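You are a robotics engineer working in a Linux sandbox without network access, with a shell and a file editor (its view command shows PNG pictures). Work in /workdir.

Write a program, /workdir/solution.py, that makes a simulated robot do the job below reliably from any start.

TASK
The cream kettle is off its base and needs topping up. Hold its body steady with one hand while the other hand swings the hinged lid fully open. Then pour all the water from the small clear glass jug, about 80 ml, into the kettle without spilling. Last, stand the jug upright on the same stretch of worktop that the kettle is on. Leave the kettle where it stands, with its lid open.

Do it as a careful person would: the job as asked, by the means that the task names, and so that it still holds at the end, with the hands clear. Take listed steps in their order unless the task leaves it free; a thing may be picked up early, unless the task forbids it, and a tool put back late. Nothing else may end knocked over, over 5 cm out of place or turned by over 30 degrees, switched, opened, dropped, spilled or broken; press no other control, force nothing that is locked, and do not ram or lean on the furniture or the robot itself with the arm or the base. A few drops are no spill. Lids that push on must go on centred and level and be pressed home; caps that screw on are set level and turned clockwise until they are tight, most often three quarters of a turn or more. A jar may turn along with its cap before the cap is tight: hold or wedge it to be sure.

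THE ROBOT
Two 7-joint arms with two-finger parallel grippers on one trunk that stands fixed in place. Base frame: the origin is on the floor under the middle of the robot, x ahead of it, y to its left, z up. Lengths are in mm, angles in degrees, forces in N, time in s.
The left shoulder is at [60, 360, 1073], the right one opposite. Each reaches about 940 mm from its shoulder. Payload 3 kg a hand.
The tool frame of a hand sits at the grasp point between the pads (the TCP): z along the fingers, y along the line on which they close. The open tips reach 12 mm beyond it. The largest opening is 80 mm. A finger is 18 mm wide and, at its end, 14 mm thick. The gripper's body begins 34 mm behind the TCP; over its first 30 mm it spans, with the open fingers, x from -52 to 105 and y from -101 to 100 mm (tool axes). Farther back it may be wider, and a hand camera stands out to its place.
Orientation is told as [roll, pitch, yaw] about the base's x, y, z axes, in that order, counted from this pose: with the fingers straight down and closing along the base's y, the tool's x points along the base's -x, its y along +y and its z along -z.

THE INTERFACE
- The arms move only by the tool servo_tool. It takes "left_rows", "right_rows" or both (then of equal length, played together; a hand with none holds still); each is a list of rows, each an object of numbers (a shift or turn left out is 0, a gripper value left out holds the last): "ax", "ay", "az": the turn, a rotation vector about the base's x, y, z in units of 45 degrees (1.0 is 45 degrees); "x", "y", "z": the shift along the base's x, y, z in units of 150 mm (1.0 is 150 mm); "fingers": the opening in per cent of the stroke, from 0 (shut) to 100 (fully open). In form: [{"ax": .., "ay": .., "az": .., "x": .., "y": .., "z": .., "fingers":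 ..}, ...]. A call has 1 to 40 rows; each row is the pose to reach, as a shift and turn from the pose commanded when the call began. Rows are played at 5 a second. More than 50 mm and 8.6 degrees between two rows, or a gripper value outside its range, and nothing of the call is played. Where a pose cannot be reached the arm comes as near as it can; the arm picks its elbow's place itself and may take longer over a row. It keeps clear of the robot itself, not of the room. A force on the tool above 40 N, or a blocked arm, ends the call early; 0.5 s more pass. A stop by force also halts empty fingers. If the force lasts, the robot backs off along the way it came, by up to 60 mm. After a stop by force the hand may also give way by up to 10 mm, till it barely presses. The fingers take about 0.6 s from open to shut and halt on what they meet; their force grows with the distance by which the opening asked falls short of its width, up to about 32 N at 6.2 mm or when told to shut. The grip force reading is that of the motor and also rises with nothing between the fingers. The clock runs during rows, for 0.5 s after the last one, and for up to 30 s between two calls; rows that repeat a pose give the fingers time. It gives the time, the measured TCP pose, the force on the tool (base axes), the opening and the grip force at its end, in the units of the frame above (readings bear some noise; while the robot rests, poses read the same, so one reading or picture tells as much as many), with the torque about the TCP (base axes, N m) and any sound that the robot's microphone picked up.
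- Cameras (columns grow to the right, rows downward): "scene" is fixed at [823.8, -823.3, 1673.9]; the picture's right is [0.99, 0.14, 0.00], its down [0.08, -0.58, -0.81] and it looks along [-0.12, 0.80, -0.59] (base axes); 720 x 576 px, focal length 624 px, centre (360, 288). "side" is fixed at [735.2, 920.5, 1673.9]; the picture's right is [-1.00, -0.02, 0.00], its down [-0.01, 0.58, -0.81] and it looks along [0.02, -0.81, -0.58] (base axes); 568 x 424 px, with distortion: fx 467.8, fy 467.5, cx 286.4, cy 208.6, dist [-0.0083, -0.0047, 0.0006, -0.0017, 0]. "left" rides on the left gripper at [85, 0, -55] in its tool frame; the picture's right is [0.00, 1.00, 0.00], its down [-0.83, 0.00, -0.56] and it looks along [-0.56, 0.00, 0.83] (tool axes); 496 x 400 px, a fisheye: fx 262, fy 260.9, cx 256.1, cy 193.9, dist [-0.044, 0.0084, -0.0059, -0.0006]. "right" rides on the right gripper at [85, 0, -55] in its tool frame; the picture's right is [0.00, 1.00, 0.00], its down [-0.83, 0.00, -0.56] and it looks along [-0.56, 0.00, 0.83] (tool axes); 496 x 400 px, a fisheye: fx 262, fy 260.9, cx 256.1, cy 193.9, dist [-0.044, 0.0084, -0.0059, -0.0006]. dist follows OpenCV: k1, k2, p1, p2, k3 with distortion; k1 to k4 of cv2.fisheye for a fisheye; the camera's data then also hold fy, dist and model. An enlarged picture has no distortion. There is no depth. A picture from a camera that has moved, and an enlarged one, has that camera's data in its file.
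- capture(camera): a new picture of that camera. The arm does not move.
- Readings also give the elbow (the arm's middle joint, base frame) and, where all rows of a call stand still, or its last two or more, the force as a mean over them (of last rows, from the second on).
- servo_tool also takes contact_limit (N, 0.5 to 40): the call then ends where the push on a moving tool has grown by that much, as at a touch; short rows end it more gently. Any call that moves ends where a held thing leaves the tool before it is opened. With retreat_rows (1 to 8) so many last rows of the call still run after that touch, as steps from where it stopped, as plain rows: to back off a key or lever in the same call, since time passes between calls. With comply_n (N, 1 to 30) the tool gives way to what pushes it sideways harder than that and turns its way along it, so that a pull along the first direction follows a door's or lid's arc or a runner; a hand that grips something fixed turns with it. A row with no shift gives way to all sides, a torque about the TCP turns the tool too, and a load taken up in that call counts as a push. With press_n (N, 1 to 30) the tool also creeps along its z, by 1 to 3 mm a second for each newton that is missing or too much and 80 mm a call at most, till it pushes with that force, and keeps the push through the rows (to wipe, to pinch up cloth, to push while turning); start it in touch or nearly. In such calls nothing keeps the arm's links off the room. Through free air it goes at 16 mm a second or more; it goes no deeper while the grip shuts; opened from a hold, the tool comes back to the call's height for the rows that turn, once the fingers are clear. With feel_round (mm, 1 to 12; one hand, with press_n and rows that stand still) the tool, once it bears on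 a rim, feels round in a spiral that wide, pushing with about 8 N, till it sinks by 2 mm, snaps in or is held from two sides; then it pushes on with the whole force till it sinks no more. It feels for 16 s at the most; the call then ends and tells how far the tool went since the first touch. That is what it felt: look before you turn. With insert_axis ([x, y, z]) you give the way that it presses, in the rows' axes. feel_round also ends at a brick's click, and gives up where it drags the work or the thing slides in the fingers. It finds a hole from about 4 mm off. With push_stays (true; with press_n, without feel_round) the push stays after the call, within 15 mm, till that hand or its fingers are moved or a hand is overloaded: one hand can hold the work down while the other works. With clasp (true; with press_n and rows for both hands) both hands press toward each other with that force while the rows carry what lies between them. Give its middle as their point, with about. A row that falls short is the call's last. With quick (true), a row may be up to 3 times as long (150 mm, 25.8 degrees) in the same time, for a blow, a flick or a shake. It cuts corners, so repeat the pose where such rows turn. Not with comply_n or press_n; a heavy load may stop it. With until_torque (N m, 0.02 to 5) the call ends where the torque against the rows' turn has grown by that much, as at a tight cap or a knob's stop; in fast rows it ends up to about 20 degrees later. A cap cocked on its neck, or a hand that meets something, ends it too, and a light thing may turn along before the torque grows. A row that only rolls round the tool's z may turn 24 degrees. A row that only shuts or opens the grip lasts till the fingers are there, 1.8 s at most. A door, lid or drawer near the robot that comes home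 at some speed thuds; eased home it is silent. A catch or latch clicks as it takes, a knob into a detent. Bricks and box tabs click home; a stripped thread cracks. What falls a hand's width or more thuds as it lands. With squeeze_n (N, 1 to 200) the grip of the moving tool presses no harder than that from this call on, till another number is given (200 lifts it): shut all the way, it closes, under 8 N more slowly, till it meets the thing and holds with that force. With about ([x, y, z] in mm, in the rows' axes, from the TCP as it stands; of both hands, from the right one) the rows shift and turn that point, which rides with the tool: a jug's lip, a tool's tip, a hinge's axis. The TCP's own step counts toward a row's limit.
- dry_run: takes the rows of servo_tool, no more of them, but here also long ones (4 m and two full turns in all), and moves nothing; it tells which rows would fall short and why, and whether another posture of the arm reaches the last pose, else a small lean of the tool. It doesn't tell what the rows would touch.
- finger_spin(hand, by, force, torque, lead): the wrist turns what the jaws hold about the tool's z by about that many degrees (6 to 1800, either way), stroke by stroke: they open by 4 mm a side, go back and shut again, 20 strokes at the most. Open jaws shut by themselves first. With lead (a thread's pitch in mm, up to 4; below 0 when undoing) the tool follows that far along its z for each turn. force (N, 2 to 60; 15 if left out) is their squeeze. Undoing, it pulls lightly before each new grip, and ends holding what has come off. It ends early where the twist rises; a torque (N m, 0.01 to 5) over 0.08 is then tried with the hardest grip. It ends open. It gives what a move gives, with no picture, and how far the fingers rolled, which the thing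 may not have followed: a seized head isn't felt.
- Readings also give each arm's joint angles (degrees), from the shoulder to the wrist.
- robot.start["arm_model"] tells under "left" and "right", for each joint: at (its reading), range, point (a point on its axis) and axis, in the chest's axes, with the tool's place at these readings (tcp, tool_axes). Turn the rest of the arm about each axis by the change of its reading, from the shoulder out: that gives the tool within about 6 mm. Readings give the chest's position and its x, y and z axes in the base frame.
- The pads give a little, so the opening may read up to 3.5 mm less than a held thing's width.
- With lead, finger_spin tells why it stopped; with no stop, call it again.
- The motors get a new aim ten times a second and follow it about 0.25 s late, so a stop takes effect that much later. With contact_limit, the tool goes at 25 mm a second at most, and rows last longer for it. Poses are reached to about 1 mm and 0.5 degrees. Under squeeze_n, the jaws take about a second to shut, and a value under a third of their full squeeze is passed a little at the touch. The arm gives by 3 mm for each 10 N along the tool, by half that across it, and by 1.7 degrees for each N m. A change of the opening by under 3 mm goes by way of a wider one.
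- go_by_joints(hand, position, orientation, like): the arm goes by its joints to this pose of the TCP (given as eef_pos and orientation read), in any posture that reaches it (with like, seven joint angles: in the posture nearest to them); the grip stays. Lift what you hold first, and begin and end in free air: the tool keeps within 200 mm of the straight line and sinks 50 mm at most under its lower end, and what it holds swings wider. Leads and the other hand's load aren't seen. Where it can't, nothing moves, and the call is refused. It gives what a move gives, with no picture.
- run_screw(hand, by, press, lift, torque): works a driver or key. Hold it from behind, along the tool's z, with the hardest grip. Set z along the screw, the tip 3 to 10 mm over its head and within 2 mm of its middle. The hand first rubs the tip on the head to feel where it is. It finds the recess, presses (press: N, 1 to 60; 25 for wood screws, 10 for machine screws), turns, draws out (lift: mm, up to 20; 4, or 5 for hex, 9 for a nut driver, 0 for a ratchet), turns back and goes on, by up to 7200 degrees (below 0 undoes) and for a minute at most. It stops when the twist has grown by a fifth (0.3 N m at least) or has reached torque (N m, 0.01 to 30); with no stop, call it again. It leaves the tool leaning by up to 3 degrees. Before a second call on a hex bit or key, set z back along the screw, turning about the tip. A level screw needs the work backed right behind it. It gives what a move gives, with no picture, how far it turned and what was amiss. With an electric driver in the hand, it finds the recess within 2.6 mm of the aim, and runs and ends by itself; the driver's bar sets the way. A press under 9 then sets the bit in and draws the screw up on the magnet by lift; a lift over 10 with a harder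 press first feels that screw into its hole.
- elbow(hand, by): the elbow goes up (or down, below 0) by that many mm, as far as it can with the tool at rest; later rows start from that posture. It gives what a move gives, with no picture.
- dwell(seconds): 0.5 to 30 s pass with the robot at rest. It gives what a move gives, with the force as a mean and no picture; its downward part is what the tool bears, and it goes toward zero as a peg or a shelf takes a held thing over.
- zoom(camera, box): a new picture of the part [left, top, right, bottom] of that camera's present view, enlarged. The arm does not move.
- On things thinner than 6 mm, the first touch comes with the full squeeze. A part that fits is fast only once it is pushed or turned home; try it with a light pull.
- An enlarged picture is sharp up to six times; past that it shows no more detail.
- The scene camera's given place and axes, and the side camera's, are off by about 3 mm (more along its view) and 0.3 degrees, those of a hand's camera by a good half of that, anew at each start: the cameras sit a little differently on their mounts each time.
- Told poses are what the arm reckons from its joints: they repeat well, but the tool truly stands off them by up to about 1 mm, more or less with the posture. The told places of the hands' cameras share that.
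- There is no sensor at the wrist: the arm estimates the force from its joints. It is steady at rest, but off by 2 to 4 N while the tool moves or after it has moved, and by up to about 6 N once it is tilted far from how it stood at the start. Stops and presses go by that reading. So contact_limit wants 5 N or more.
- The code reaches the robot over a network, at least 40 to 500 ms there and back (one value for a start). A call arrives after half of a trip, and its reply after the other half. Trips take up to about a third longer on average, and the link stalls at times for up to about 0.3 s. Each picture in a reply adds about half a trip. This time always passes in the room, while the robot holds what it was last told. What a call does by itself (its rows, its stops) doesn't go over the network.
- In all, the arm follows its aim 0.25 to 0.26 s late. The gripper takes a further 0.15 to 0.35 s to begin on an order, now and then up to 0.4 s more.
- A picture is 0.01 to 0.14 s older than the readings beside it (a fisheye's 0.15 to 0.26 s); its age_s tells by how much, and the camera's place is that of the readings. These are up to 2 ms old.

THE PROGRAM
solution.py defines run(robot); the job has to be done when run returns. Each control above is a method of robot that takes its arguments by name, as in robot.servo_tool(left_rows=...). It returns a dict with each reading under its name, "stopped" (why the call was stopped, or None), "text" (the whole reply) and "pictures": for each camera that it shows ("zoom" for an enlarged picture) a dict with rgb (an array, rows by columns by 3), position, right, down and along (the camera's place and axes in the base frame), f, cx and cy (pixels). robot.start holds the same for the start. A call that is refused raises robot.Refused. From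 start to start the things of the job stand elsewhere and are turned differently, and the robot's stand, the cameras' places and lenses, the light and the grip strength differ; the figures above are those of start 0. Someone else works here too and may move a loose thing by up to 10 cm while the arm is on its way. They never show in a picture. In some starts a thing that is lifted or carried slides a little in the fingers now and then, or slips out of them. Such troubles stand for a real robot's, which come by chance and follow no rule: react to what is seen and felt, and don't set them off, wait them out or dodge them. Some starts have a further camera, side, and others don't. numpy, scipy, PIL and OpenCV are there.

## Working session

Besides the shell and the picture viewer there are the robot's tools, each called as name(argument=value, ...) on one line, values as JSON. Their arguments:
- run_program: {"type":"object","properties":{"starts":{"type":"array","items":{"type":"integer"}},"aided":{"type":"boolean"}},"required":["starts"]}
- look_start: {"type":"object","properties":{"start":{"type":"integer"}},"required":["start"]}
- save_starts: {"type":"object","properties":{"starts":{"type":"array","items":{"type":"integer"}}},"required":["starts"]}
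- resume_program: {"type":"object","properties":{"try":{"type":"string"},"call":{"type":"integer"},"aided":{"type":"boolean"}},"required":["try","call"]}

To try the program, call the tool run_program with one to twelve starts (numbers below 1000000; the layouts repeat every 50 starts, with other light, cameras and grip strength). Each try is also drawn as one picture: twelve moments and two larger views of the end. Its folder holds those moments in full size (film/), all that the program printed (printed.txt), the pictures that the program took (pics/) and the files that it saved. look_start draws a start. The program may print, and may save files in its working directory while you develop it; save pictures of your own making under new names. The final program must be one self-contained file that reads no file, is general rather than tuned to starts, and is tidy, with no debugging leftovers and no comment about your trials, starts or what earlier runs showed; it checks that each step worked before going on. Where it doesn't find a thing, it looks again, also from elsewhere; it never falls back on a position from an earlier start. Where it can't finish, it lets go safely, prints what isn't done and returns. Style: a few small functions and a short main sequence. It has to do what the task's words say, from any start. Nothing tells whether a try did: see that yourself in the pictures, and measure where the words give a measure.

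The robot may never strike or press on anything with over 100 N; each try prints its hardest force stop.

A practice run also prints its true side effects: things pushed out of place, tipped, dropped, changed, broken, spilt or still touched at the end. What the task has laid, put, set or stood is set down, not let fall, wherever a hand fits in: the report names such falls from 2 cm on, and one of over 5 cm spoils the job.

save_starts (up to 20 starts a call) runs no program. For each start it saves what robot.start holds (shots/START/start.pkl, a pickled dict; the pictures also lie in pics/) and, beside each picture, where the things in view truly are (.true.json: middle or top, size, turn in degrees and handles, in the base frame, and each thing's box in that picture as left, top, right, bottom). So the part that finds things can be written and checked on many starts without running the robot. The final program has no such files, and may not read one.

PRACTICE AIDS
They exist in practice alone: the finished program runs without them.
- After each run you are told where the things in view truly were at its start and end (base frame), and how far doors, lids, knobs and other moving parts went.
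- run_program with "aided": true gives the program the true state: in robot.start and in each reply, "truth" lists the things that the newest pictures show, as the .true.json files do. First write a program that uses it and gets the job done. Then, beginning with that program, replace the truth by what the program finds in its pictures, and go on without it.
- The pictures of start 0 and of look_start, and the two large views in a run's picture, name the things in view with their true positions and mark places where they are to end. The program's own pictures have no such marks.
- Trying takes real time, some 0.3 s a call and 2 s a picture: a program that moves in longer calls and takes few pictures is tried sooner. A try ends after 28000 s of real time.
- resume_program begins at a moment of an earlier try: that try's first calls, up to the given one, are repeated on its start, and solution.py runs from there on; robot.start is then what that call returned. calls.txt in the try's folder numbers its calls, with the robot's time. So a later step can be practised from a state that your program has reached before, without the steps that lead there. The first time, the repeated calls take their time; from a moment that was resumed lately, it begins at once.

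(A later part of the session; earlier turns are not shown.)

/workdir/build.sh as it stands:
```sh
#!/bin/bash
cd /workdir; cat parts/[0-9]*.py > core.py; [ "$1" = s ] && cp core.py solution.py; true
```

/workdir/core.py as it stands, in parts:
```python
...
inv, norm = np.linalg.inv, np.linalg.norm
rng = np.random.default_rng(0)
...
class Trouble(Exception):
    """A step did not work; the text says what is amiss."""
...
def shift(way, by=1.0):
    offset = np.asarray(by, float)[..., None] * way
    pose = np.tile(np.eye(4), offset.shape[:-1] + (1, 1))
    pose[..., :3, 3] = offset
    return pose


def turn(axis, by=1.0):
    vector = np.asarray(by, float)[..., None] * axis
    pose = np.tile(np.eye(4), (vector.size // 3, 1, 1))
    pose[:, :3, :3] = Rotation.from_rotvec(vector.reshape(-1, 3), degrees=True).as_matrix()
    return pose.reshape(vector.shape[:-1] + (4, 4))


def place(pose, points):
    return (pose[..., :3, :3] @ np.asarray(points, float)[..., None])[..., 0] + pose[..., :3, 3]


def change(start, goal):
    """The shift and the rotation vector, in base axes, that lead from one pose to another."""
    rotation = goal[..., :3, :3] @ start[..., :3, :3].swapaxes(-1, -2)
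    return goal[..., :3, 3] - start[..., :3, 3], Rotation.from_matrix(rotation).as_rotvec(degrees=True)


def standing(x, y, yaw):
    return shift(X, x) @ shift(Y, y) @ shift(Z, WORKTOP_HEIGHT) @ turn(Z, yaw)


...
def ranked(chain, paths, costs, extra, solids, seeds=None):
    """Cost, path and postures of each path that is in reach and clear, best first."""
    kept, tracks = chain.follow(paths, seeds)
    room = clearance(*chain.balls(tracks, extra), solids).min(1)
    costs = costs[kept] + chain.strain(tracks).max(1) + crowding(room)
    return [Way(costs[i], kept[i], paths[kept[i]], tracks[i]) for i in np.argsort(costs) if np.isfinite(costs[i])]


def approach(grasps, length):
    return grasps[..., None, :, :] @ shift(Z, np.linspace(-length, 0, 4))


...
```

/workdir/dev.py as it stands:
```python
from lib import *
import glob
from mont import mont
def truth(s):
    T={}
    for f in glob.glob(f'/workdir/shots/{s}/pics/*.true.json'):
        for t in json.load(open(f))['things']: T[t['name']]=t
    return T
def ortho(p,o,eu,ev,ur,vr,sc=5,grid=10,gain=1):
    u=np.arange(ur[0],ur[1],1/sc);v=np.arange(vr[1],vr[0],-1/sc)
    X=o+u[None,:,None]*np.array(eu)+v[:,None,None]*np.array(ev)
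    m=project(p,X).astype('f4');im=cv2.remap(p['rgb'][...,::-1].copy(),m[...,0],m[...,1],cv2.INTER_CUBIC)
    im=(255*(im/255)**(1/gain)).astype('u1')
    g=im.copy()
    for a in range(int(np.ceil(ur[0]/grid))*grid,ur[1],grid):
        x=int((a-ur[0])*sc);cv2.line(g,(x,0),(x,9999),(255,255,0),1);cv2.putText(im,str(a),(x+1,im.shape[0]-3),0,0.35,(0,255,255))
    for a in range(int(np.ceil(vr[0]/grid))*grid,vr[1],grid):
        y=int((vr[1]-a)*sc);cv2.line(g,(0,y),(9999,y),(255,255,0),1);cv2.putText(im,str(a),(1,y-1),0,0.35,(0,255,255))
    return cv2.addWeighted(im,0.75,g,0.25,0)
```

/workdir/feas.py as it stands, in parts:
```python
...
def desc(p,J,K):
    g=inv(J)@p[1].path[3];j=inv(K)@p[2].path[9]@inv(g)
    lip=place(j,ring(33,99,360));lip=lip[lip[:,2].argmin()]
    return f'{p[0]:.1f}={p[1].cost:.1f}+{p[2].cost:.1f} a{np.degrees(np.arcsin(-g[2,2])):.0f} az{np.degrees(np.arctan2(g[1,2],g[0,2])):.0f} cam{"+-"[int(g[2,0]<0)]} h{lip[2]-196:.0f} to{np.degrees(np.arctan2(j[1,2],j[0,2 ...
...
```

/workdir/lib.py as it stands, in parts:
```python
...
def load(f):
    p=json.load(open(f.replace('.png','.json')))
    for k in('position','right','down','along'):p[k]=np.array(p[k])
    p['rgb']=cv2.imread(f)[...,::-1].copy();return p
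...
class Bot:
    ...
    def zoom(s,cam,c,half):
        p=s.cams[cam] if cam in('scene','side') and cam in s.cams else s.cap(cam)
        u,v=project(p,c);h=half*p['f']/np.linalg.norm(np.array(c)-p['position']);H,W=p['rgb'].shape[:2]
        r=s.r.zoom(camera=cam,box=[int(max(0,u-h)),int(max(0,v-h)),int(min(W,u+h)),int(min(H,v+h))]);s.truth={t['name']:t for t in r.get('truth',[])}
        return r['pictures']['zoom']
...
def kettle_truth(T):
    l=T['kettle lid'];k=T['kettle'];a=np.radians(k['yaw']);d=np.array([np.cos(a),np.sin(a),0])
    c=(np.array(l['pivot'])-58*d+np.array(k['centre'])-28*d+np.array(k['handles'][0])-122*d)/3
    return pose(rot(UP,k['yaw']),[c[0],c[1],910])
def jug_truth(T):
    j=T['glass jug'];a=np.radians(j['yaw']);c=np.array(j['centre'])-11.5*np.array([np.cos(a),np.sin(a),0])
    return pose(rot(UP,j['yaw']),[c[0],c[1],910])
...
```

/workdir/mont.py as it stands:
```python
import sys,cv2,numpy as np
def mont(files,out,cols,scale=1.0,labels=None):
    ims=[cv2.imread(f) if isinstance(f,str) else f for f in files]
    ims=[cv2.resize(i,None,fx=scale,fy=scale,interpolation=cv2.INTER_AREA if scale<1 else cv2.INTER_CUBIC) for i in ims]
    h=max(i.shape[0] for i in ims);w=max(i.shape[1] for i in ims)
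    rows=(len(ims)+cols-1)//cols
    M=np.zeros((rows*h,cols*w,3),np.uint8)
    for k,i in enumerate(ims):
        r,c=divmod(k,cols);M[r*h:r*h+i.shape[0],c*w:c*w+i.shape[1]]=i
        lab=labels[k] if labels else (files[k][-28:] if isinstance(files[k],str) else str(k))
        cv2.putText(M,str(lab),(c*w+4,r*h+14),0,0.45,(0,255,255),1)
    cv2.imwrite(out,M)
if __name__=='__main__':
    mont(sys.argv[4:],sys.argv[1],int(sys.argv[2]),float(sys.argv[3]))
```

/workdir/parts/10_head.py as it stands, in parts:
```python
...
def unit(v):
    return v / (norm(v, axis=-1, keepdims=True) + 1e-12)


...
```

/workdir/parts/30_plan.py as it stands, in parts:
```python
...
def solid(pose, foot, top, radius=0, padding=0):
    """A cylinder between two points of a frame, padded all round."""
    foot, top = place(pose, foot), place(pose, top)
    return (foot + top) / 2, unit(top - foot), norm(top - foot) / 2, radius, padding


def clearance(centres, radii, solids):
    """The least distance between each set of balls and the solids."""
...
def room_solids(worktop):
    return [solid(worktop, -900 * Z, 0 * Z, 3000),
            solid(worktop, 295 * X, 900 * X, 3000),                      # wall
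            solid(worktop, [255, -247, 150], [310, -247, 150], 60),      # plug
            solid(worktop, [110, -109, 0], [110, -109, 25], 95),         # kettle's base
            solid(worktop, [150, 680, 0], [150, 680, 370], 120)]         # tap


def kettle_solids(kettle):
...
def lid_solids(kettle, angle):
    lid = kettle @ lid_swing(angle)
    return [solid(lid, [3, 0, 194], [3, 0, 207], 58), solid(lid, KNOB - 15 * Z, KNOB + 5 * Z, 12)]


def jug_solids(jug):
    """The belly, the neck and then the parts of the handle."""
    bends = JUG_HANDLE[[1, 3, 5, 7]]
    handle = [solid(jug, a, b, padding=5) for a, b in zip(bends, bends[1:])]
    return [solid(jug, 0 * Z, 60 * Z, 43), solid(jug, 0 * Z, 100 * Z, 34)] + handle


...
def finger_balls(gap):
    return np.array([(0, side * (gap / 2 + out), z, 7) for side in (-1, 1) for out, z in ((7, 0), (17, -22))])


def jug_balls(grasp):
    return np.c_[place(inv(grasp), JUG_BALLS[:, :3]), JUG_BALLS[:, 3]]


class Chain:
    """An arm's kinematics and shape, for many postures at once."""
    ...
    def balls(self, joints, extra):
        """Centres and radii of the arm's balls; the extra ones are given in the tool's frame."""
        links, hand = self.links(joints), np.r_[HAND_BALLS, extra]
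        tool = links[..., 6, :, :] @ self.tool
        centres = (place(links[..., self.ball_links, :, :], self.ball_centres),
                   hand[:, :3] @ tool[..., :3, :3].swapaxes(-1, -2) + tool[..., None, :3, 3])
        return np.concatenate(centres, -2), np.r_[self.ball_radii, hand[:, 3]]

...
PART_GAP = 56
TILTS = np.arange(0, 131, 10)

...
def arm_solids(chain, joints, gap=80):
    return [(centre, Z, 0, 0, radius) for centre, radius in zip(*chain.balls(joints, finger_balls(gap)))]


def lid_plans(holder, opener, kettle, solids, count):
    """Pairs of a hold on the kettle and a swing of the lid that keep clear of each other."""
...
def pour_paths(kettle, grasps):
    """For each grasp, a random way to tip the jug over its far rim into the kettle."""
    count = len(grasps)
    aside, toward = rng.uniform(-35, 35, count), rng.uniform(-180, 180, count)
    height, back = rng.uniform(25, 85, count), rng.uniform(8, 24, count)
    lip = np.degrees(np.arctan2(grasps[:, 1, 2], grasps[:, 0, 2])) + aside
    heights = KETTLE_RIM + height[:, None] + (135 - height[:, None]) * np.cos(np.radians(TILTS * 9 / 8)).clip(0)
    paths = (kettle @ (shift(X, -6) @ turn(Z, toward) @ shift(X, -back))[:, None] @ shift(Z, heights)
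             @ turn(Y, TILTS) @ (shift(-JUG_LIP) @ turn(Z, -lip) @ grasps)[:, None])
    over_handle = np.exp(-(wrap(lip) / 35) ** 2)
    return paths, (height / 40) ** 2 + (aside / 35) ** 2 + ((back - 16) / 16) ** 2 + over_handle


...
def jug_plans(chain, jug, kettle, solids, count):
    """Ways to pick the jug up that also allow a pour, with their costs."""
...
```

```bash
cd /workdir; cat >> parts/30_plan.py <<'E'
def route(chain, start, goal, extra, solids, grasp=None):
    """Postures between which the arm can go straight by its joints; a held jug stays upright."""
    ends = clearance(*chain.balls(np.array([start, goal]), extra), solids)
    best_cost, best = np.inf, None
    for count, stops, spread in ((1, 1, 0), (120, 1, 18), (150, 1, 35), (200, 2, 25), (300, 3, 30)):
        corners = np.linspace(start, goal, stops + 2) + np.zeros((count, 1, 1))
        detour = rng.normal(0, spread, (count, 1, 7)) + rng.normal(0, spread / 2, (count, stops, 7))
        corners[:, 1:-1] = np.clip(corners[:, 1:-1] + detour, chain.low, chain.high)
        joints = np.linspace(corners[:, :-1], corners[:, 1:], 25, axis=2).reshape(count, -1, 7)
        wanted = np.minimum(np.minimum(ends[0] - 2 + 0.7 * abs(joints - start).max(-1),
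                                       ends[1] - 2 + 0.7 * abs(joints - goal).max(-1)), 25)
        good = (clearance(*chain.balls(joints, extra), solids) > wanted).all(1)
        if grasp is not None:
            good &= ((chain.pose(joints) @ inv(grasp))[..., 2, 2] > np.cos(np.radians(25))).all(1)
        costs = np.where(good, norm(np.diff(corners, axis=1), axis=2).sum(1), np.inf)
        if costs.min() < best_cost:
            return corners[costs.argmin(), (1 if spread else -1):]
    return None


E
cat > parts/40_arm.py <<'E'
# ---------------------------------------------------------------- moving the arms

class Arm:
    """One arm of the robot; the newest readings are shared by both."""

    def __init__(self, robot, side, readings):
        self.robot, self.side, self.readings = robot, side, readings
        self.chain = Chain(robot.start, side)

    def reading(self, name):
        return np.array(self.readings[f"{self.side}_{name}"])

    @property
    def joints(self):
        return self.reading("joint angles")

    @property
    def gap(self):
        return float(self.reading("finger_gap"))

    @property
    def pose(self):
        roll, pitch, yaw = self.reading("orientation")
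        return shift(self.reading("eef_pos")) @ turn(Z, yaw) @ turn(Y, pitch) @ turn(X, roll) @ turn(Y, 180)

    def servo(self, rows, **options):
        self.readings.update(self.robot.servo_tool(**{f"{self.side}_rows": rows}, **options))
        return not self.readings["stopped"]

    def grip(self, gap, force=200):
        self.servo([{"fingers": gap / 0.8}] * 3, squeeze_n=force)
        return self.gap

    def slide(self, goals, speed=100, spin=30, **options):
        """Move the tool straight from goal to goal (mm/s, degrees/s); tells whether it arrived."""
        poses, last = [], self.pose
        for goal in np.reshape(goals, (-1, 4, 4)):
            offset, rotation = change(last, goal)
            count = max(1, round(5 * max(norm(offset) / speed, norm(rotation) / spin) + 0.3))
            parts = np.arange(1, count + 1) / count
            poses += list(shift(offset, parts) @ shift(last[:3, 3]) @ turn(rotation, parts)
                          @ shift(-last[:3, 3]) @ last)
            last = goal
        for first in range(0, len(poses), 40):
            offsets, rotations = change(self.pose, np.array(poses[first:first + 40]))
            rows = [dict(zip(("x", "y", "z", "ax", "ay", "az"), row))
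                    for row in np.c_[offsets / 150, rotations / 45].tolist()]
            if not self.servo(rows, **options):
                return False
        offset, rotation = change(self.pose, last)
        return norm(offset) < 5 and norm(rotation) < 3

    def swing(self, corners):
        """Go through these postures, in legs short enough to keep to the planned way."""
        for corner in corners:
            legs = 1 + int(abs((corner - self.joints) * [1, 1, 1, 1, 0.7, 0.7, 0.3]).max() / 45)
            for joints in np.linspace(self.joints, corner, legs + 1)[1:]:
                goal = self.chain.pose(joints)
                angles = Rotation.from_matrix((goal @ turn(Y, 180))[:3, :3]).as_euler("xyz", degrees=True)
                self.readings.update(self.robot.go_by_joints(
                    hand=self.side, position=goal[:3, 3].tolist(), orientation=angles.tolist(),
                    like=joints.tolist()))
                if self.readings["stopped"]:
                    raise Trouble(f"the {self.side} arm was stopped: {self.readings['stopped']}")


E
python3 - <<'E'
s=open('/workdir/parts/30_plan.py').read()
s=s.replace("rng.uniform(25, 85, count)","rng.uniform(*HEIGHTS, count)").replace("TILTS = np.arange(0, 131, 10)","TILTS = np.arange(0, 121, 10)\nHEIGHTS = 25, 125")
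open('/workdir/parts/30_plan.py','w').write(s)
E
./build.sh; cat > trace.py <<'E'
import numpy as np, time
class Tr:
    def __init__(s,r): s.r=r;s.start=r.start;s.Refused=r.Refused;s.f=open('trace.txt','w');s.truth={t['name']:t for t in r.start.get('truth',[])};s.n=0
    def __getattr__(s,name):
        def call(**k):
            h=k.get('hand') or ('left' if 'left_rows' in k else 'right' if 'right_rows' in k else None)
            try: o=getattr(s.r,name)(**k)
            except s.Refused as e:
                print('REFUSED',name,h,e,{a:b for a,b in k.items() if 'rows' not in a},file=s.f,flush=True);raise
            s.n+=1
            s.truth.update({t['name']:t for t in o.get('truth',[])})
            if h and h+'_eef_pos' in o:
                x=f"dq {np.abs(np.array(k['like'])-o[h+'_joint angles']).max():.1f}" if 'like' in k else f"n{len(k.get(h+'_rows',[]))}"
                print(s.n,o['t'],name[:5],h[0],x,o[h+'_eef_pos'],'F',o[h+'_force'],'gap',o[h+'_finger_gap'],'q',np.round(o[h+'_joint angles']).astype(int).tolist(),o['stopped'] or '',o.get('heard',''),file=s.f,flush=True)
            else: print(s.n,name,k.get('camera',''),file=s.f,flush=True)
            return o
        return call
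E
mv trace.py tracer.py; cat > solution.py <<'E'
import sys; sys.path.insert(0,'/workdir')
from core import *
import core, dev, tracer
def run(robot):
    robot=tracer.Tr(robot);b=dev.Bot(robot);T=robot.truth
    K=dev.kettle_truth(T);J=dev.jug_truth(T);t=T['right sink unit worktop'];W=standing(*t['top'][:2],t['yaw']+90)
    rd=dict(robot.start);L,R=Arm(robot,'left',rd),Arm(robot,'right',rd)
    room=room_solids(W)+[solid(W,[200,100,60],[200,400,60],padding=75)]
    P=[(p,a,o) for a,o in((L,R),(R,L)) for p in lid_plans(a.chain,o.chain,K,room+jug_solids(J),500)]
    (c,hold,sw),H,O=min(P,key=lambda p:p[0][0])
    def go(a,q,lid,grasp=None):
        o=R if a is L else L
        S=room+kettle_solids(K)+lid_solids(K,lid)+arm_solids(o.chain,o.joints,o.gap)+(jug_solids(J) if grasp is None else [])
        r=route(a.chain,a.joints,q,finger_balls(80) if grasp is None else jug_balls(grasp),S,grasp);print('route',len(r));a.swing(r)
    go(H,hold.joints[0],0);H.grip(36 if (inv(K)@hold.path[-1])[0,3]<0 else 56);print(H.slide(hold.path),H.grip(0))
    go(O,sw.joints[0],0);O.grip(56);print(O.slide(sw.path[:4]),O.grip(0,12));print(O.slide(sw.path[4:12],25,15));O.grip(56);O.slide(sw.path[12:])
    go(O,O.chain.rest,82);H.grip(36);H.slide(hold.path[0]);go(H,H.chain.rest,82)
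    core.HEIGHTS=105,115
    c,pick,pour=min(jug_plans(L.chain,J,K,room+arm_solids(R.chain,R.joints),1000),key=lambda p:p[0])
    import feas;print(feas.desc((c,pick,pour),J,K));g=inv(J)@pick.path[3]
    go(L,pick.joints[0],82);L.grip(80);print(L.slide(pick.path[:4],60),L.grip(0));b.zoom('left',place(J,50*Z),80);L.slide(pick.path[4:],50);b.zoom('left',place(L.pose@inv(g),50*Z),80)
    go(L,pour.joints[0],82,g);L.slide(pour.path[:8],60,20);print('call',robot.n)
    import pickle;pickle.dump((K,J,g,tuple(pick),tuple(pour)),open('plan.pkl','wb'))
    for i in range(8,13):
        L.slide(pour.path[i],60,6)
        b.zoom('scene',place(K,270*Z),130)
        if i in(8,12): b.zoom('left',place(L.pose@inv(g),50*Z),80)
    L.slide(pour.path[::-1],100,30);go(L,pick.joints[-1],82,g);L.slide(pick.path[3],30);b.zoom('left',place(J,50*Z),80);L.grip(80);L.slide(pick.path[0]);b.zoom('scene',place(J,50*Z),80)
E
```

```text
(no output)
```

run_program(starts=[2,14], aided=true)

```text
start 2: the program crashed; ended at 104 s after 50 calls; force stops 0; side effects: jug is still touched; picture: runs/010_start2/film.png
truly, at the start (base frame, mm): kettle middle [606.0, 12.0, 1008.0], turned 35.0 degrees; kettle lid middle [582.0, -4.0, 1109.0], turned to -0.0 degrees (shut 0.0, open 82.0); glass jug middle [632.0, 352.0, 960.0], turned 3.0 degrees; right sink unit worktop top [788.0, 27.0, 910.0], turned -90.0 degrees
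truly, at the end (base frame, mm): kettle middle [606.0, 12.0, 1008.0], turned 35.0 degrees; kettle lid middle [623.0, 25.0, 1166.0], turned to 81.8 degrees (shut 0.0, open 82.0); glass jug middle [368.0, -23.0, 1281.0], turned -70.0 degrees; right sink unit worktop top [788.0, 27.0, 910.0], turned -90.0 degrees
truly, parts that move: kettle lid turns from 0 (shut) to 82 (open) degrees: -0 at the start, -0 to 82 on the way, 81.8 at the end; kettle switch turns from 0 (shut) to 14 (open) degrees: -0 at the start, -0 to -0 on the way, 0 at the end; sink unit cupboard drawer slides from 0 (shut) to 475 (open) mm: 0 at the start, 0 to 0 on the way, 0 at the end
route 1
True 23.0
route 1
True 23.2
True
route 1
route 1
11.4=1.5+9.9 a10 az49 cam+ h110 to-23
route 1
True 62.7
route 2
call 33
route 2
Traceback (most recent call last):
  File "solution.py", line 28, in run
    L.slide(pour.path[::-1],100,30);go(L,pick.joints[-1],82,g);L.slide(pick.path[3],30);b.zoom('left',place(J,50*Z),80);L.grip(80);L.slide(pick.path[0]);b.zoom('scene',place(J,50*Z),80)
                                    ~~^^^^^^^^^^^^^^^^^^^^^^^^
  File "solution.py", line 14, in go
    r=route(a.chain,a.joints,q,finger_balls(80) if grasp is None else jug_balls(grasp),S,grasp);print('route',len(r));a.swing(r)
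                                                                                                                      ~~~~~~~^^^
  File "/workdir/core.py", line 449, in swing
    self.readings.update(self.robot.go_by_joints(
                         ~~~~~~~~~~~~~~~~~~~~~~~^
  File "/workdir/tracer.py", line 7, in call
    try: o=getattr(s.r,name)(**k)
           ~~~~~~~~~~~~~~~~~^^^^^
Refused: it found no way there; nothing moved

start 14: the program crashed; ended at 60 s after 28 calls; force stops 0; side effects: none; picture: runs/010_start14/film.png
truly, at the start (base frame, mm): kettle middle [603.0, -238.0, 1008.0], turned -73.0 degrees; kettle lid middle [596.0, -211.0, 1109.0], turned to -0.0 degrees (shut 0.0, open 82.0); glass jug middle [611.0, 257.0, 960.0], turned 53.0 degrees; right sink unit worktop top [788.0, -22.0, 910.0], turned -90.0 degrees
truly, at the end (base frame, mm): kettle middle [604.0, -238.0, 1008.0], turned -72.0 degrees; kettle lid middle [611.0, -258.0, 1166.0], turned to 81.9 degrees (shut 0.0, open 82.0); glass jug middle [614.0, 241.0, 960.0], turned 46.0 degrees; right sink unit worktop top [788.0, -22.0, 910.0], turned -90.0 degrees; lid middle [898.0, 100.0, 1017.0], turned -90.0 degrees; tea tin middle [898.0, 100.0, 966.0], turned -90.0 degrees; mug middle [938.0, 220.0, 957.0], turned 0.0 degrees; kettle base middle [898.0, -132.0, 921.0], turned -90.0 degrees
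truly, parts that move: kettle lid turns from 0 (shut) to 82 (open) degrees: -0 at the start, -0 to 82 on the way, 81.9 at the end; kettle switch turns from 0 (shut) to 14 (open) degrees: -0 at the start, -0 to -0 on the way, 0 at the end; sink unit cupboard drawer slides from 0 (shut) to 475 (open) mm: 0 at the start, 0 to 0 on the way, 0 at the end
route 1
True 7.3
route 1
True 23.1
True
route 1
route 1
14.9=1.6+12.7 a48 az-151 cam- h111 to-67
route 1
True 63.4
route 2
Traceback (most recent call last):
  File "solution.py", line 22, in run
    go(L,pour.joints[0],82,g);L.slide(pour.path[:8],60,20);print('call',robot.n)
    ~~^^^^^^^^^^^^^^^^^^^^^^^
  File "solution.py", line 14, in go
    r=route(a.chain,a.joints,q,finger_balls(80) if grasp is None else jug_balls(grasp),S,grasp);print('route',len(r));a.swing(r)
                                                                                                                      ~~~~~~~^^^
  File "/workdir/core.py", line 453, in swing
    raise Trouble(f"the {self.side} arm was stopped: {self.readings['stopped']}")
core.Trouble: the left arm was stopped: stopped (left hand): the held thing left the tool; the commanded pose is now the measured one
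```

```bash
cd /workdir; grep -v "capture\|zoom" runs/010_start2/trace.txt | sed -n '1,2p;19,40p'; echo; tail -9 runs/010_start14/trace.txt | grep -v "capture\|zoom"; python3 mont.py v/m1.png 6 0.45 runs/010_start2/pics/*zoom.png runs/010_start14/pics/*zoom.png
```

```text
1 5.7 go_by l dq 3.1 [605.0, 195.8, 1251.3] F [0.1, 0.6, -0.2] gap 80.1 q [2, 14, 2, 77, 35, 109, 32]  
2 7.6 go_by l dq 2.3 [710.9, 130.8, 1073.6] F [2.1, -1.0, -0.4] gap 80.1 q [5, 43, -4, 70, 70, 106, 57]  
19 47.9 go_by l dq 2.5 [552.7, 353.7, 1200.0] F [-1.3, 3.9, 2.8] gap 36.1 q [9, -5, 9, 112, -46, 94, -14]  
20 50.0 go_by l dq 2.9 [563.2, 279.7, 1006.1] F [-0.6, 2.6, 1.3] gap 36.1 q [15, 5, 15, 140, -92, 78, -36]  
21 52.1 servo l n3 [563.4, 279.8, 1006.4] F [-0.6, 2.4, 0.7] gap 79.8 q [15, 5, 15, 140, -92, 78, -36]  
22 55.0 servo l n10 [619.3, 349.7, 990.6] F [0.0, 0.0, 1.1] gap 79.8 q [9, 10, 9, 136, -102, 71, -34]  
23 57.5 servo l n3 [619.3, 349.4, 991.0] F [0.6, 0.4, 3.6] gap 62.7 q [9, 10, 9, 136, -102, 72, -34]  
26 60.7 servo l n6 [618.1, 348.8, 1050.3] F [0.5, 2.0, -1.0] gap 62.7 q [9, 2, 9, 136, -99, 69, -42]  
29 64.7 go_by l dq 2.4 [519.7, 148.5, 1167.2] F [0.5, 0.5, -0.5] gap 62.7 q [41, -24, -5, 147, -106, 50, -68]  
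30 66.7 go_by l dq 3.8 [325.0, 26.0, 1214.7] F [0.9, -0.2, -4.8] gap 62.2 q [74, -50, -21, 158, -114, 30, -92]  
31 68.6 go_by l dq 1.9 [426.1, 10.3, 1256.2] F [-0.2, 0.6, -2.5] gap 62.2 q [45, -31, 4, 142, -106, 36, -77]  
32 70.5 go_by l dq 0.5 [528.3, -17.2, 1222.5] F [-0.4, -0.1, -1.2] gap 62.2 q [19, -12, 27, 127, -98, 44, -62]  
33 75.8 servo l n22 [534.8, -14.7, 1248.1] F [-1.9, -0.5, -4.7] gap 62.2 q [29, -1, 9, 98, 0, 68, -133]  
34 78.5 servo l n9 [540.5, -14.7, 1247.7] F [1.0, 2.4, -3.9] gap 62.2 q [28, 4, 8, 90, 8, 78, -136]  
38 82.7 servo l n8 [545.1, -13.9, 1252.6] F [0.4, 1.4, -3.6] gap 61.9 q [26, 10, 8, 80, 13, 89, -136]  
40 86.0 servo l n9 [552.1, -11.8, 1254.4] F [0.9, 2.4, -2.7] gap 61.6 q [23, 17, 8, 70, 20, 100, -135]  
42 89.3 servo l n9 [558.5, -9.9, 1254.9] F [2.4, 0.3, -2.0] gap 61.6 q [21, 25, 9, 59, 26, 110, -132]  
44 92.5 servo l n8 [566.1, -9.9, 1256.9] F [3.1, 0.5, -2.5] gap 61.6 q [18, 37, 11, 42, 33, 122, -125]  
48 100.1 servo l n25 [527.7, -17.1, 1221.9] F [-1.7, -0.2, -0.2] gap 61.6 q [17, -12, 28, 127, -98, 43, -62]  
49 102.9 go_by l dq 0.7 [355.8, -4.4, 1310.7] F [0.6, -1.3, -0.2] gap 61.3 q [31, -42, 22, 144, -94, 32, -60]  
REFUSED go_by_joints left it found no way there; nothing moved {'hand': 'left', 'position': [211.46962800170036, 54.8385668851883, 1340.4249971803279], 'orientation': [110.48284594222672, 70.36851308001354, -101.18114321885164], 'like': [46.92199649825486, -72.0687068945394, 14.714142968548085, 160.0, -90.61005405305359, 21.928239150527787, -58.47511961328058]}

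20 49.2 servo l n3 [612.8, 309.7, 1059.9] F [0.0, -3.1, 0.5] gap 80.1 q [7, 8, -15, 113, 43, 78, -124]  
21 51.9 servo l n10 [604.9, 249.8, 992.7] F [-0.6, -1.8, 0.3] gap 80.1 q [15, 12, -16, 119, 49, 68, -126]  
22 54.5 servo l n3 [605.0, 250.2, 993.5] F [-1.6, -2.9, 1.8] gap 63.4 q [15, 12, -16, 119, 49, 68, -126]  
25 56.9 servo l n6 [603.6, 250.0, 1051.6] F [-0.3, -2.6, -1.1] gap 63.4 q [14, 7, -16, 117, 46, 72, -120]  
28 59.9 go_by l dq 1.5 [693.4, 93.2, 1231.5] F [0.3, -2.0, -0.6] gap 0.0 q [33, 15, -24, 85, 50, 74, -117] stopped (left hand): the held thing left the tool; the commanded pose is now the measured one 
```

View /workdir/v/m1.png

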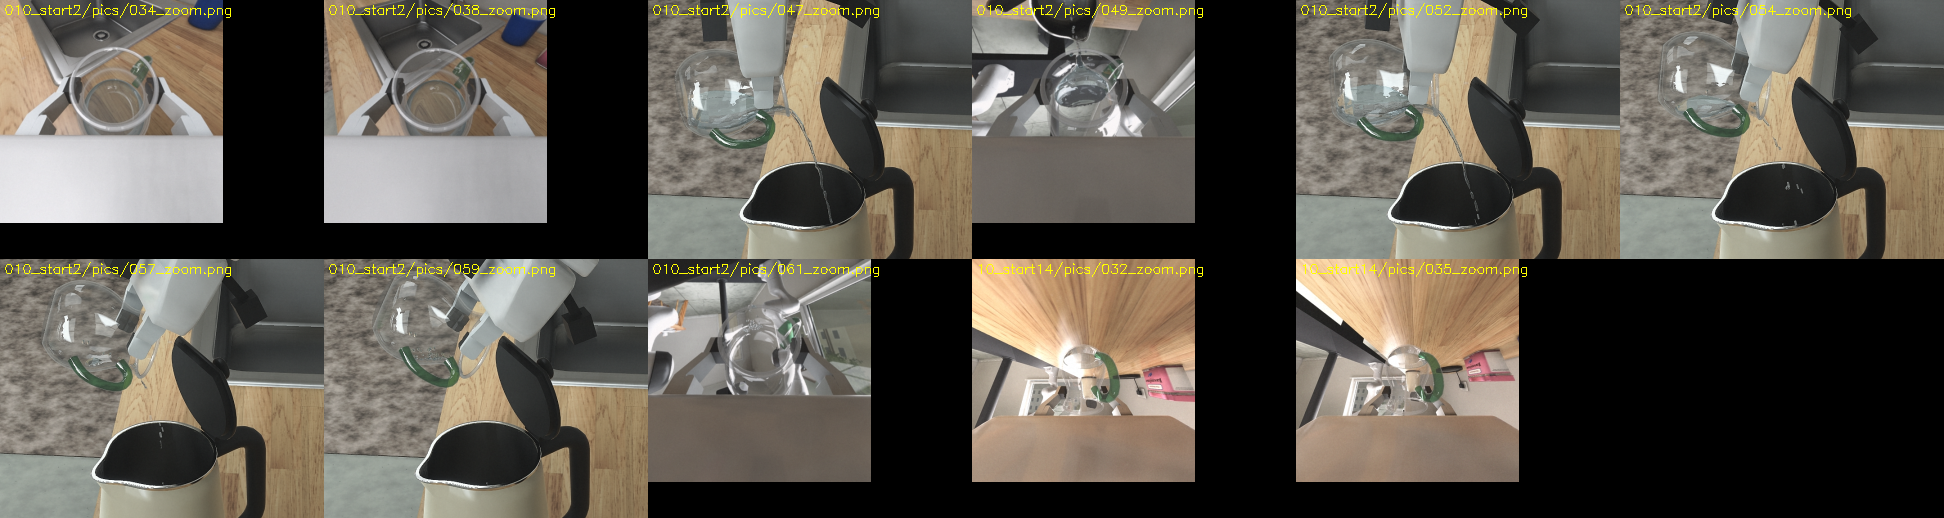

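```bash
cd /workdir; python3 - <<'E'
from dev import *
d='runs/010_start2/';K,J,g,pick,pour=pickle.load(open(d+'plan.pkl','rb'))
ims=[]
for i,f in((8,'047'),(9,'052'),(10,'054'),(11,'057')):
    j=pour[2][i]@np.linalg.inv(g);w=unit(j[:3,2]*[1,1,0]);a=np.linspace(0,6.283,720)
    r=np.c_[33*np.cos(a),33*np.sin(a),99+0*a]@j[:3,:3].T+j[:3,3];lip=r[r[:,2].argmin()]
    ims.append(ortho(load(d+f'pics/{f}_zoom.png'),lip,w,UP,(-40,80),(-150,20),3,20))
mont(ims,'v/m1.png',4)
E
```

```text
(no output)
```

View /workdir/v/m1.png

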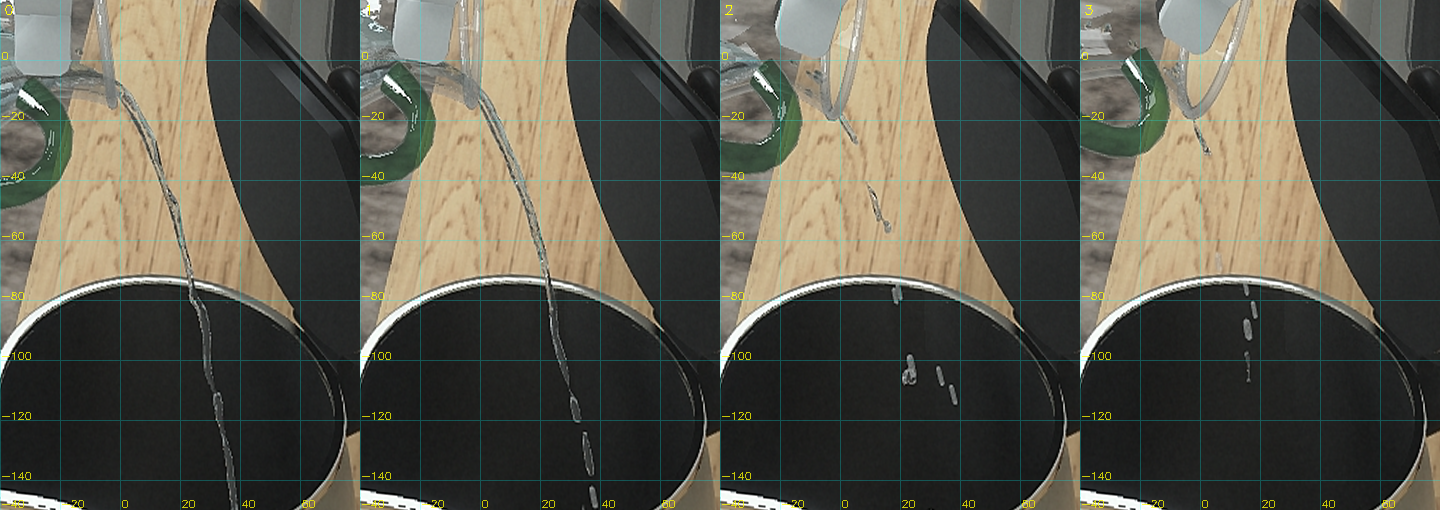

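```bash
cd /workdir; cat > solution.py <<'E'
import sys; sys.path.insert(0,'/workdir')
from core import *
import core, dev, tracer
def run(robot):
    robot=tracer.Tr(robot);b=dev.Bot(robot);T=robot.truth
    K=dev.kettle_truth(T);J=dev.jug_truth(T);t=T['right sink unit worktop'];W=standing(*t['top'][:2],t['yaw']+90)
    rd=dict(robot.start);L,R=Arm(robot,'left',rd),Arm(robot,'right',rd)
    room=room_solids(W)+[solid(W,[200,100,60],[200,400,60],padding=75)]+kettle_solids(K)+arm_solids(R.chain,R.joints)
    def see(g):
        robot.capture(camera='scene');j=T['glass jug'];E=L.pose@inv(g)
        return (place(inv(E),j['centre'])-[11.5,0,50]).round().tolist(),j['tilt'],round(np.degrees(np.arccos(min(1,E[2,2])))),L.gap
    for a,z,short in((48,80,3.6),(48,80,3.6),(25,80,5),(5,80,2.5),(62,80,2.5),(5,83,2.5),(25,83,4),(48,84,1.5),(30,None,0)):
        J=dev.jug_truth(T)
        g=(shift(Z,z)@turn(Z,-151 if a>40 else -45) if z else shift(np.array([53,0,72.]))@turn(Z,180))@turn(Y,90+a)@turn(Z,0 if a==48 else 180)@shift(Z,-short)
        up=shift(Z,130)@J@g
        sg=1 if a==48 else -1
        path=np.array([*approach(J@g,80),up,*[up@turn(Y,sg*x) for x in(15,30,45,60)]])
        w=ranked(L.chain,np.array([path]*60),np.zeros(60),finger_balls(72),room)
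        if not w: print(a,z,'no way');continue
        L.swing(route(L.chain,L.joints,w[0].joints[0],finger_balls(80),room+jug_solids(J)))
        L.slide(path[:4],60);L.grip(0);s0=see(g)
        if not L.slide(up,80) or L.gap<3:
            print(a,z,'lost',rd['stopped'],L.pose[2,3]);L.grip(80);L.slide(up);see(g);continue
        s1=see(g);L.slide(path[5:]);robot.dwell(seconds=8);s2=see(g);L.slide(path[:3:-1]);s3=see(g);print(a,z,s0,s1,s2,s3)
        L.slide(path[3],50);L.grip(80);L.slide(path[0]);see(g)
E
```

```text
(no output)
```

run_program(starts=[14,64], aided=true)

```text
start 14: the program ran to its end; ended at 195 s after 90 calls; force stops 0; side effects: none; picture: runs/011_start14/film.png
truly, at the start (base frame, mm): kettle middle [603.0, -238.0, 1008.0], turned -73.0 degrees; kettle lid middle [596.0, -211.0, 1109.0], turned to -0.0 degrees (shut 0.0, open 82.0); glass jug middle [611.0, 257.0, 960.0], turned 53.0 degrees; right sink unit worktop top [788.0, -22.0, 910.0], turned -90.0 degrees
truly, at the end (base frame, mm): kettle middle [603.0, -238.0, 1008.0], turned -73.0 degrees; kettle lid middle [596.0, -211.0, 1109.0], turned to -0.0 degrees (shut 0.0, open 82.0); glass jug middle [615.0, 228.0, 960.0], turned 44.0 degrees; right sink unit worktop top [788.0, -22.0, 910.0], turned -90.0 degrees; mug middle [938.0, 220.0, 957.0], turned 0.0 degrees; lid middle [898.0, 100.0, 1017.0], turned -90.0 degrees; tea tin middle [898.0, 100.0, 966.0], turned -90.0 degrees; tap lever middle [1028.0, 590.0, 982.0], turned to 0.0 degrees (shut 0.0, open 40.0)
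truly, parts that move: kettle lid turns from 0 (shut) to 82 (open) degrees: -0 at the start, -0 to -0 on the way, -0 at the end; sink unit cupboard drawer slides from 0 (shut) to 475 (open) mm: 0 at the start, 0 to 0 on the way, 0 at the end; tap lever turns from 0 (shut) to 40 (open) degrees: 0 at the start, 0 to 0 on the way, 0 at the end
48 80 ([0.0, 0.0, -1.0], 0, 0, 63.4) ([-0.0, -2.0, -3.0], 3, 0, 62.9) ([-5.0, -3.0, -3.0], 53, 60, 62.9) ([-4.0, -3.0, -3.0], 8, 0, 62.9)
48 80 ([-0.0, -0.0, -1.0], 0, 0, 63.2) ([-1.0, -1.0, -2.0], 0, 0, 63.2) ([-1.0, -1.0, -1.0], 60, 60, 63.2) ([-0.0, -0.0, -2.0], 0, 0, 63.2)
25 80 no way
5 80 no way
62 80 ([0.0, 0.0, -1.0], 0, 0, 63.4) ([0.0, 1.0, -2.0], 1, 0, 62.9) ([0.0, -1.0, -2.0], 60, 60, 62.9) ([1.0, 0.0, -3.0], 1, 0, 62.9)
5 83 no way
25 83 ([0.0, 0.0, -0.0], 0, 0, 63.7) ([0.0, 0.0, -1.0], 0, 0, 63.7) ([20.0, -19.0, 20.0], 18, 60, 62.7) ([9.0, -9.0, 5.0], 14, 0, 62.4)
48 84 lost stopped in row 8 (left hand): the held thing left the tool; the commanded pose is now the measured one 1123.5
30 None ([-0.0, -0.0, 1.0], 0, 0, 8.8) ([6.0, 0.0, -5.0], 11, 0, 8.6) ([4.0, 0.0, -6.0], 69, 60, 8.6) ([6.0, 1.0, -5.0], 10, 0, 8.6)

start 64: the program ran to its end; ended at 268 s after 124 calls; force stops 0; side effects: none; picture: runs/011_start64/film.png
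truly, at the start (base frame, mm): kettle middle [603.0, -238.0, 1008.0], turned -73.0 degrees; kettle lid middle [596.0, -211.0, 1109.0], turned to -0.0 degrees (shut 0.0, open 82.0); glass jug middle [611.0, 257.0, 960.0], turned 53.0 degrees; right sink unit worktop top [788.0, -22.0, 910.0], turned -90.0 degrees
truly, at the end (base frame, mm): kettle middle [603.0, -238.0, 1008.0], turned -73.0 degrees; kettle lid middle [596.0, -211.0, 1109.0], turned to -0.0 degrees (shut 0.0, open 82.0); glass jug middle [642.0, 254.0, 960.0], turned 51.0 degrees; right sink unit worktop top [788.0, -22.0, 910.0], turned -90.0 degrees; mug middle [938.0, 220.0, 957.0], turned 0.0 degrees; lid middle [898.0, 100.0, 1017.0], turned -90.0 degrees; tea tin middle [898.0, 100.0, 966.0], turned -90.0 degrees; tap lever middle [1028.0, 590.0, 982.0], turned to 0.0 degrees (shut 0.0, open 40.0); tap spout middle [950.0, 650.0, 1182.0], turned to 0.0 degrees (shut 0.0, open 60.0)
truly, parts that move: kettle lid turns from 0 (shut) to 82 (open) degrees: -0 at the start, -0 to -0 on the way, -0 at the end; sink unit cupboard drawer slides from 0 (shut) to 475 (open) mm: 0 at the start, 0 to 0 on the way, 0 at the end; kettle switch turns from 0 (shut) to 14 (open) degrees: -0 at the start, -0 to -0 on the way, -0 at the end; tap lever turns from 0 (shut) to 40 (open) degrees: 0 at the start, 0 to 0 on the way, 0 at the end; tap spout turns from 0 (shut) to 60 (open) degrees: 0 at the start, 0 to 0 on the way, 0 at the end
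48 80 ([0.0, -1.0, 0.0], 0, 0, 63.1) ([0.0, 0.0, 0.0], 0, 0, 62.9) ([1.0, -0.0, -0.0], 60, 60, 62.9) ([1.0, -0.0, -1.0], 0, 0, 62.9)
48 80 ([0.0, -0.0, -1.0], 0, 0, 63.1) ([-0.0, -1.0, -1.0], 0, 0, 63.1) ([1.0, 0.0, -1.0], 60, 60, 63.1) ([1.0, 0.0, -1.0], 0, 0, 63.1)
25 80 ([0.0, 0.0, 0.0], 0, 0, 63.3) ([0.0, 0.0, -0.0], 1, 0, 63.3) ([1.0, 0.0, -0.0], 57, 60, 63.3) ([0.0, 1.0, 2.0], 2, 0, 62.9)
5 80 no way
62 80 ([0.0, -0.0, -1.0], 0, 0, 62.9) ([1.0, -1.0, -1.0], 1, 0, 62.9) ([-1.0, -1.0, -2.0], 57, 60, 62.5) ([-2.0, -2.0, -2.0], 5, 0, 62.5)
5 83 no way
25 83 ([1.0, 1.0, 0.0], 1, 0, 64.0) ([1.0, 1.0, -0.0], 1, 0, 64.0) ([6.0, -5.0, 3.0], 46, 60, 64.0) ([8.0, -7.0, 4.0], 14, 0, 64.0)
48 84 ([-0.0, 0.0, -0.0], 0, 0, 63.8) ([-1.0, 1.0, -1.0], 1, 0, 63.8) ([-0.0, 0.0, -0.0], 59, 60, 63.8) ([-1.0, 0.0, -1.0], 1, 0, 63.8)
30 None ([0.0, 0.0, 0.0], 0, 0, 8.9) ([2.0, 1.0, -2.0], 4, 0, 8.9) ([2.0, 0.0, -4.0], 64, 60, 8.9) ([3.0, 0.0, -3.0], 5, 1, 8.9)
```

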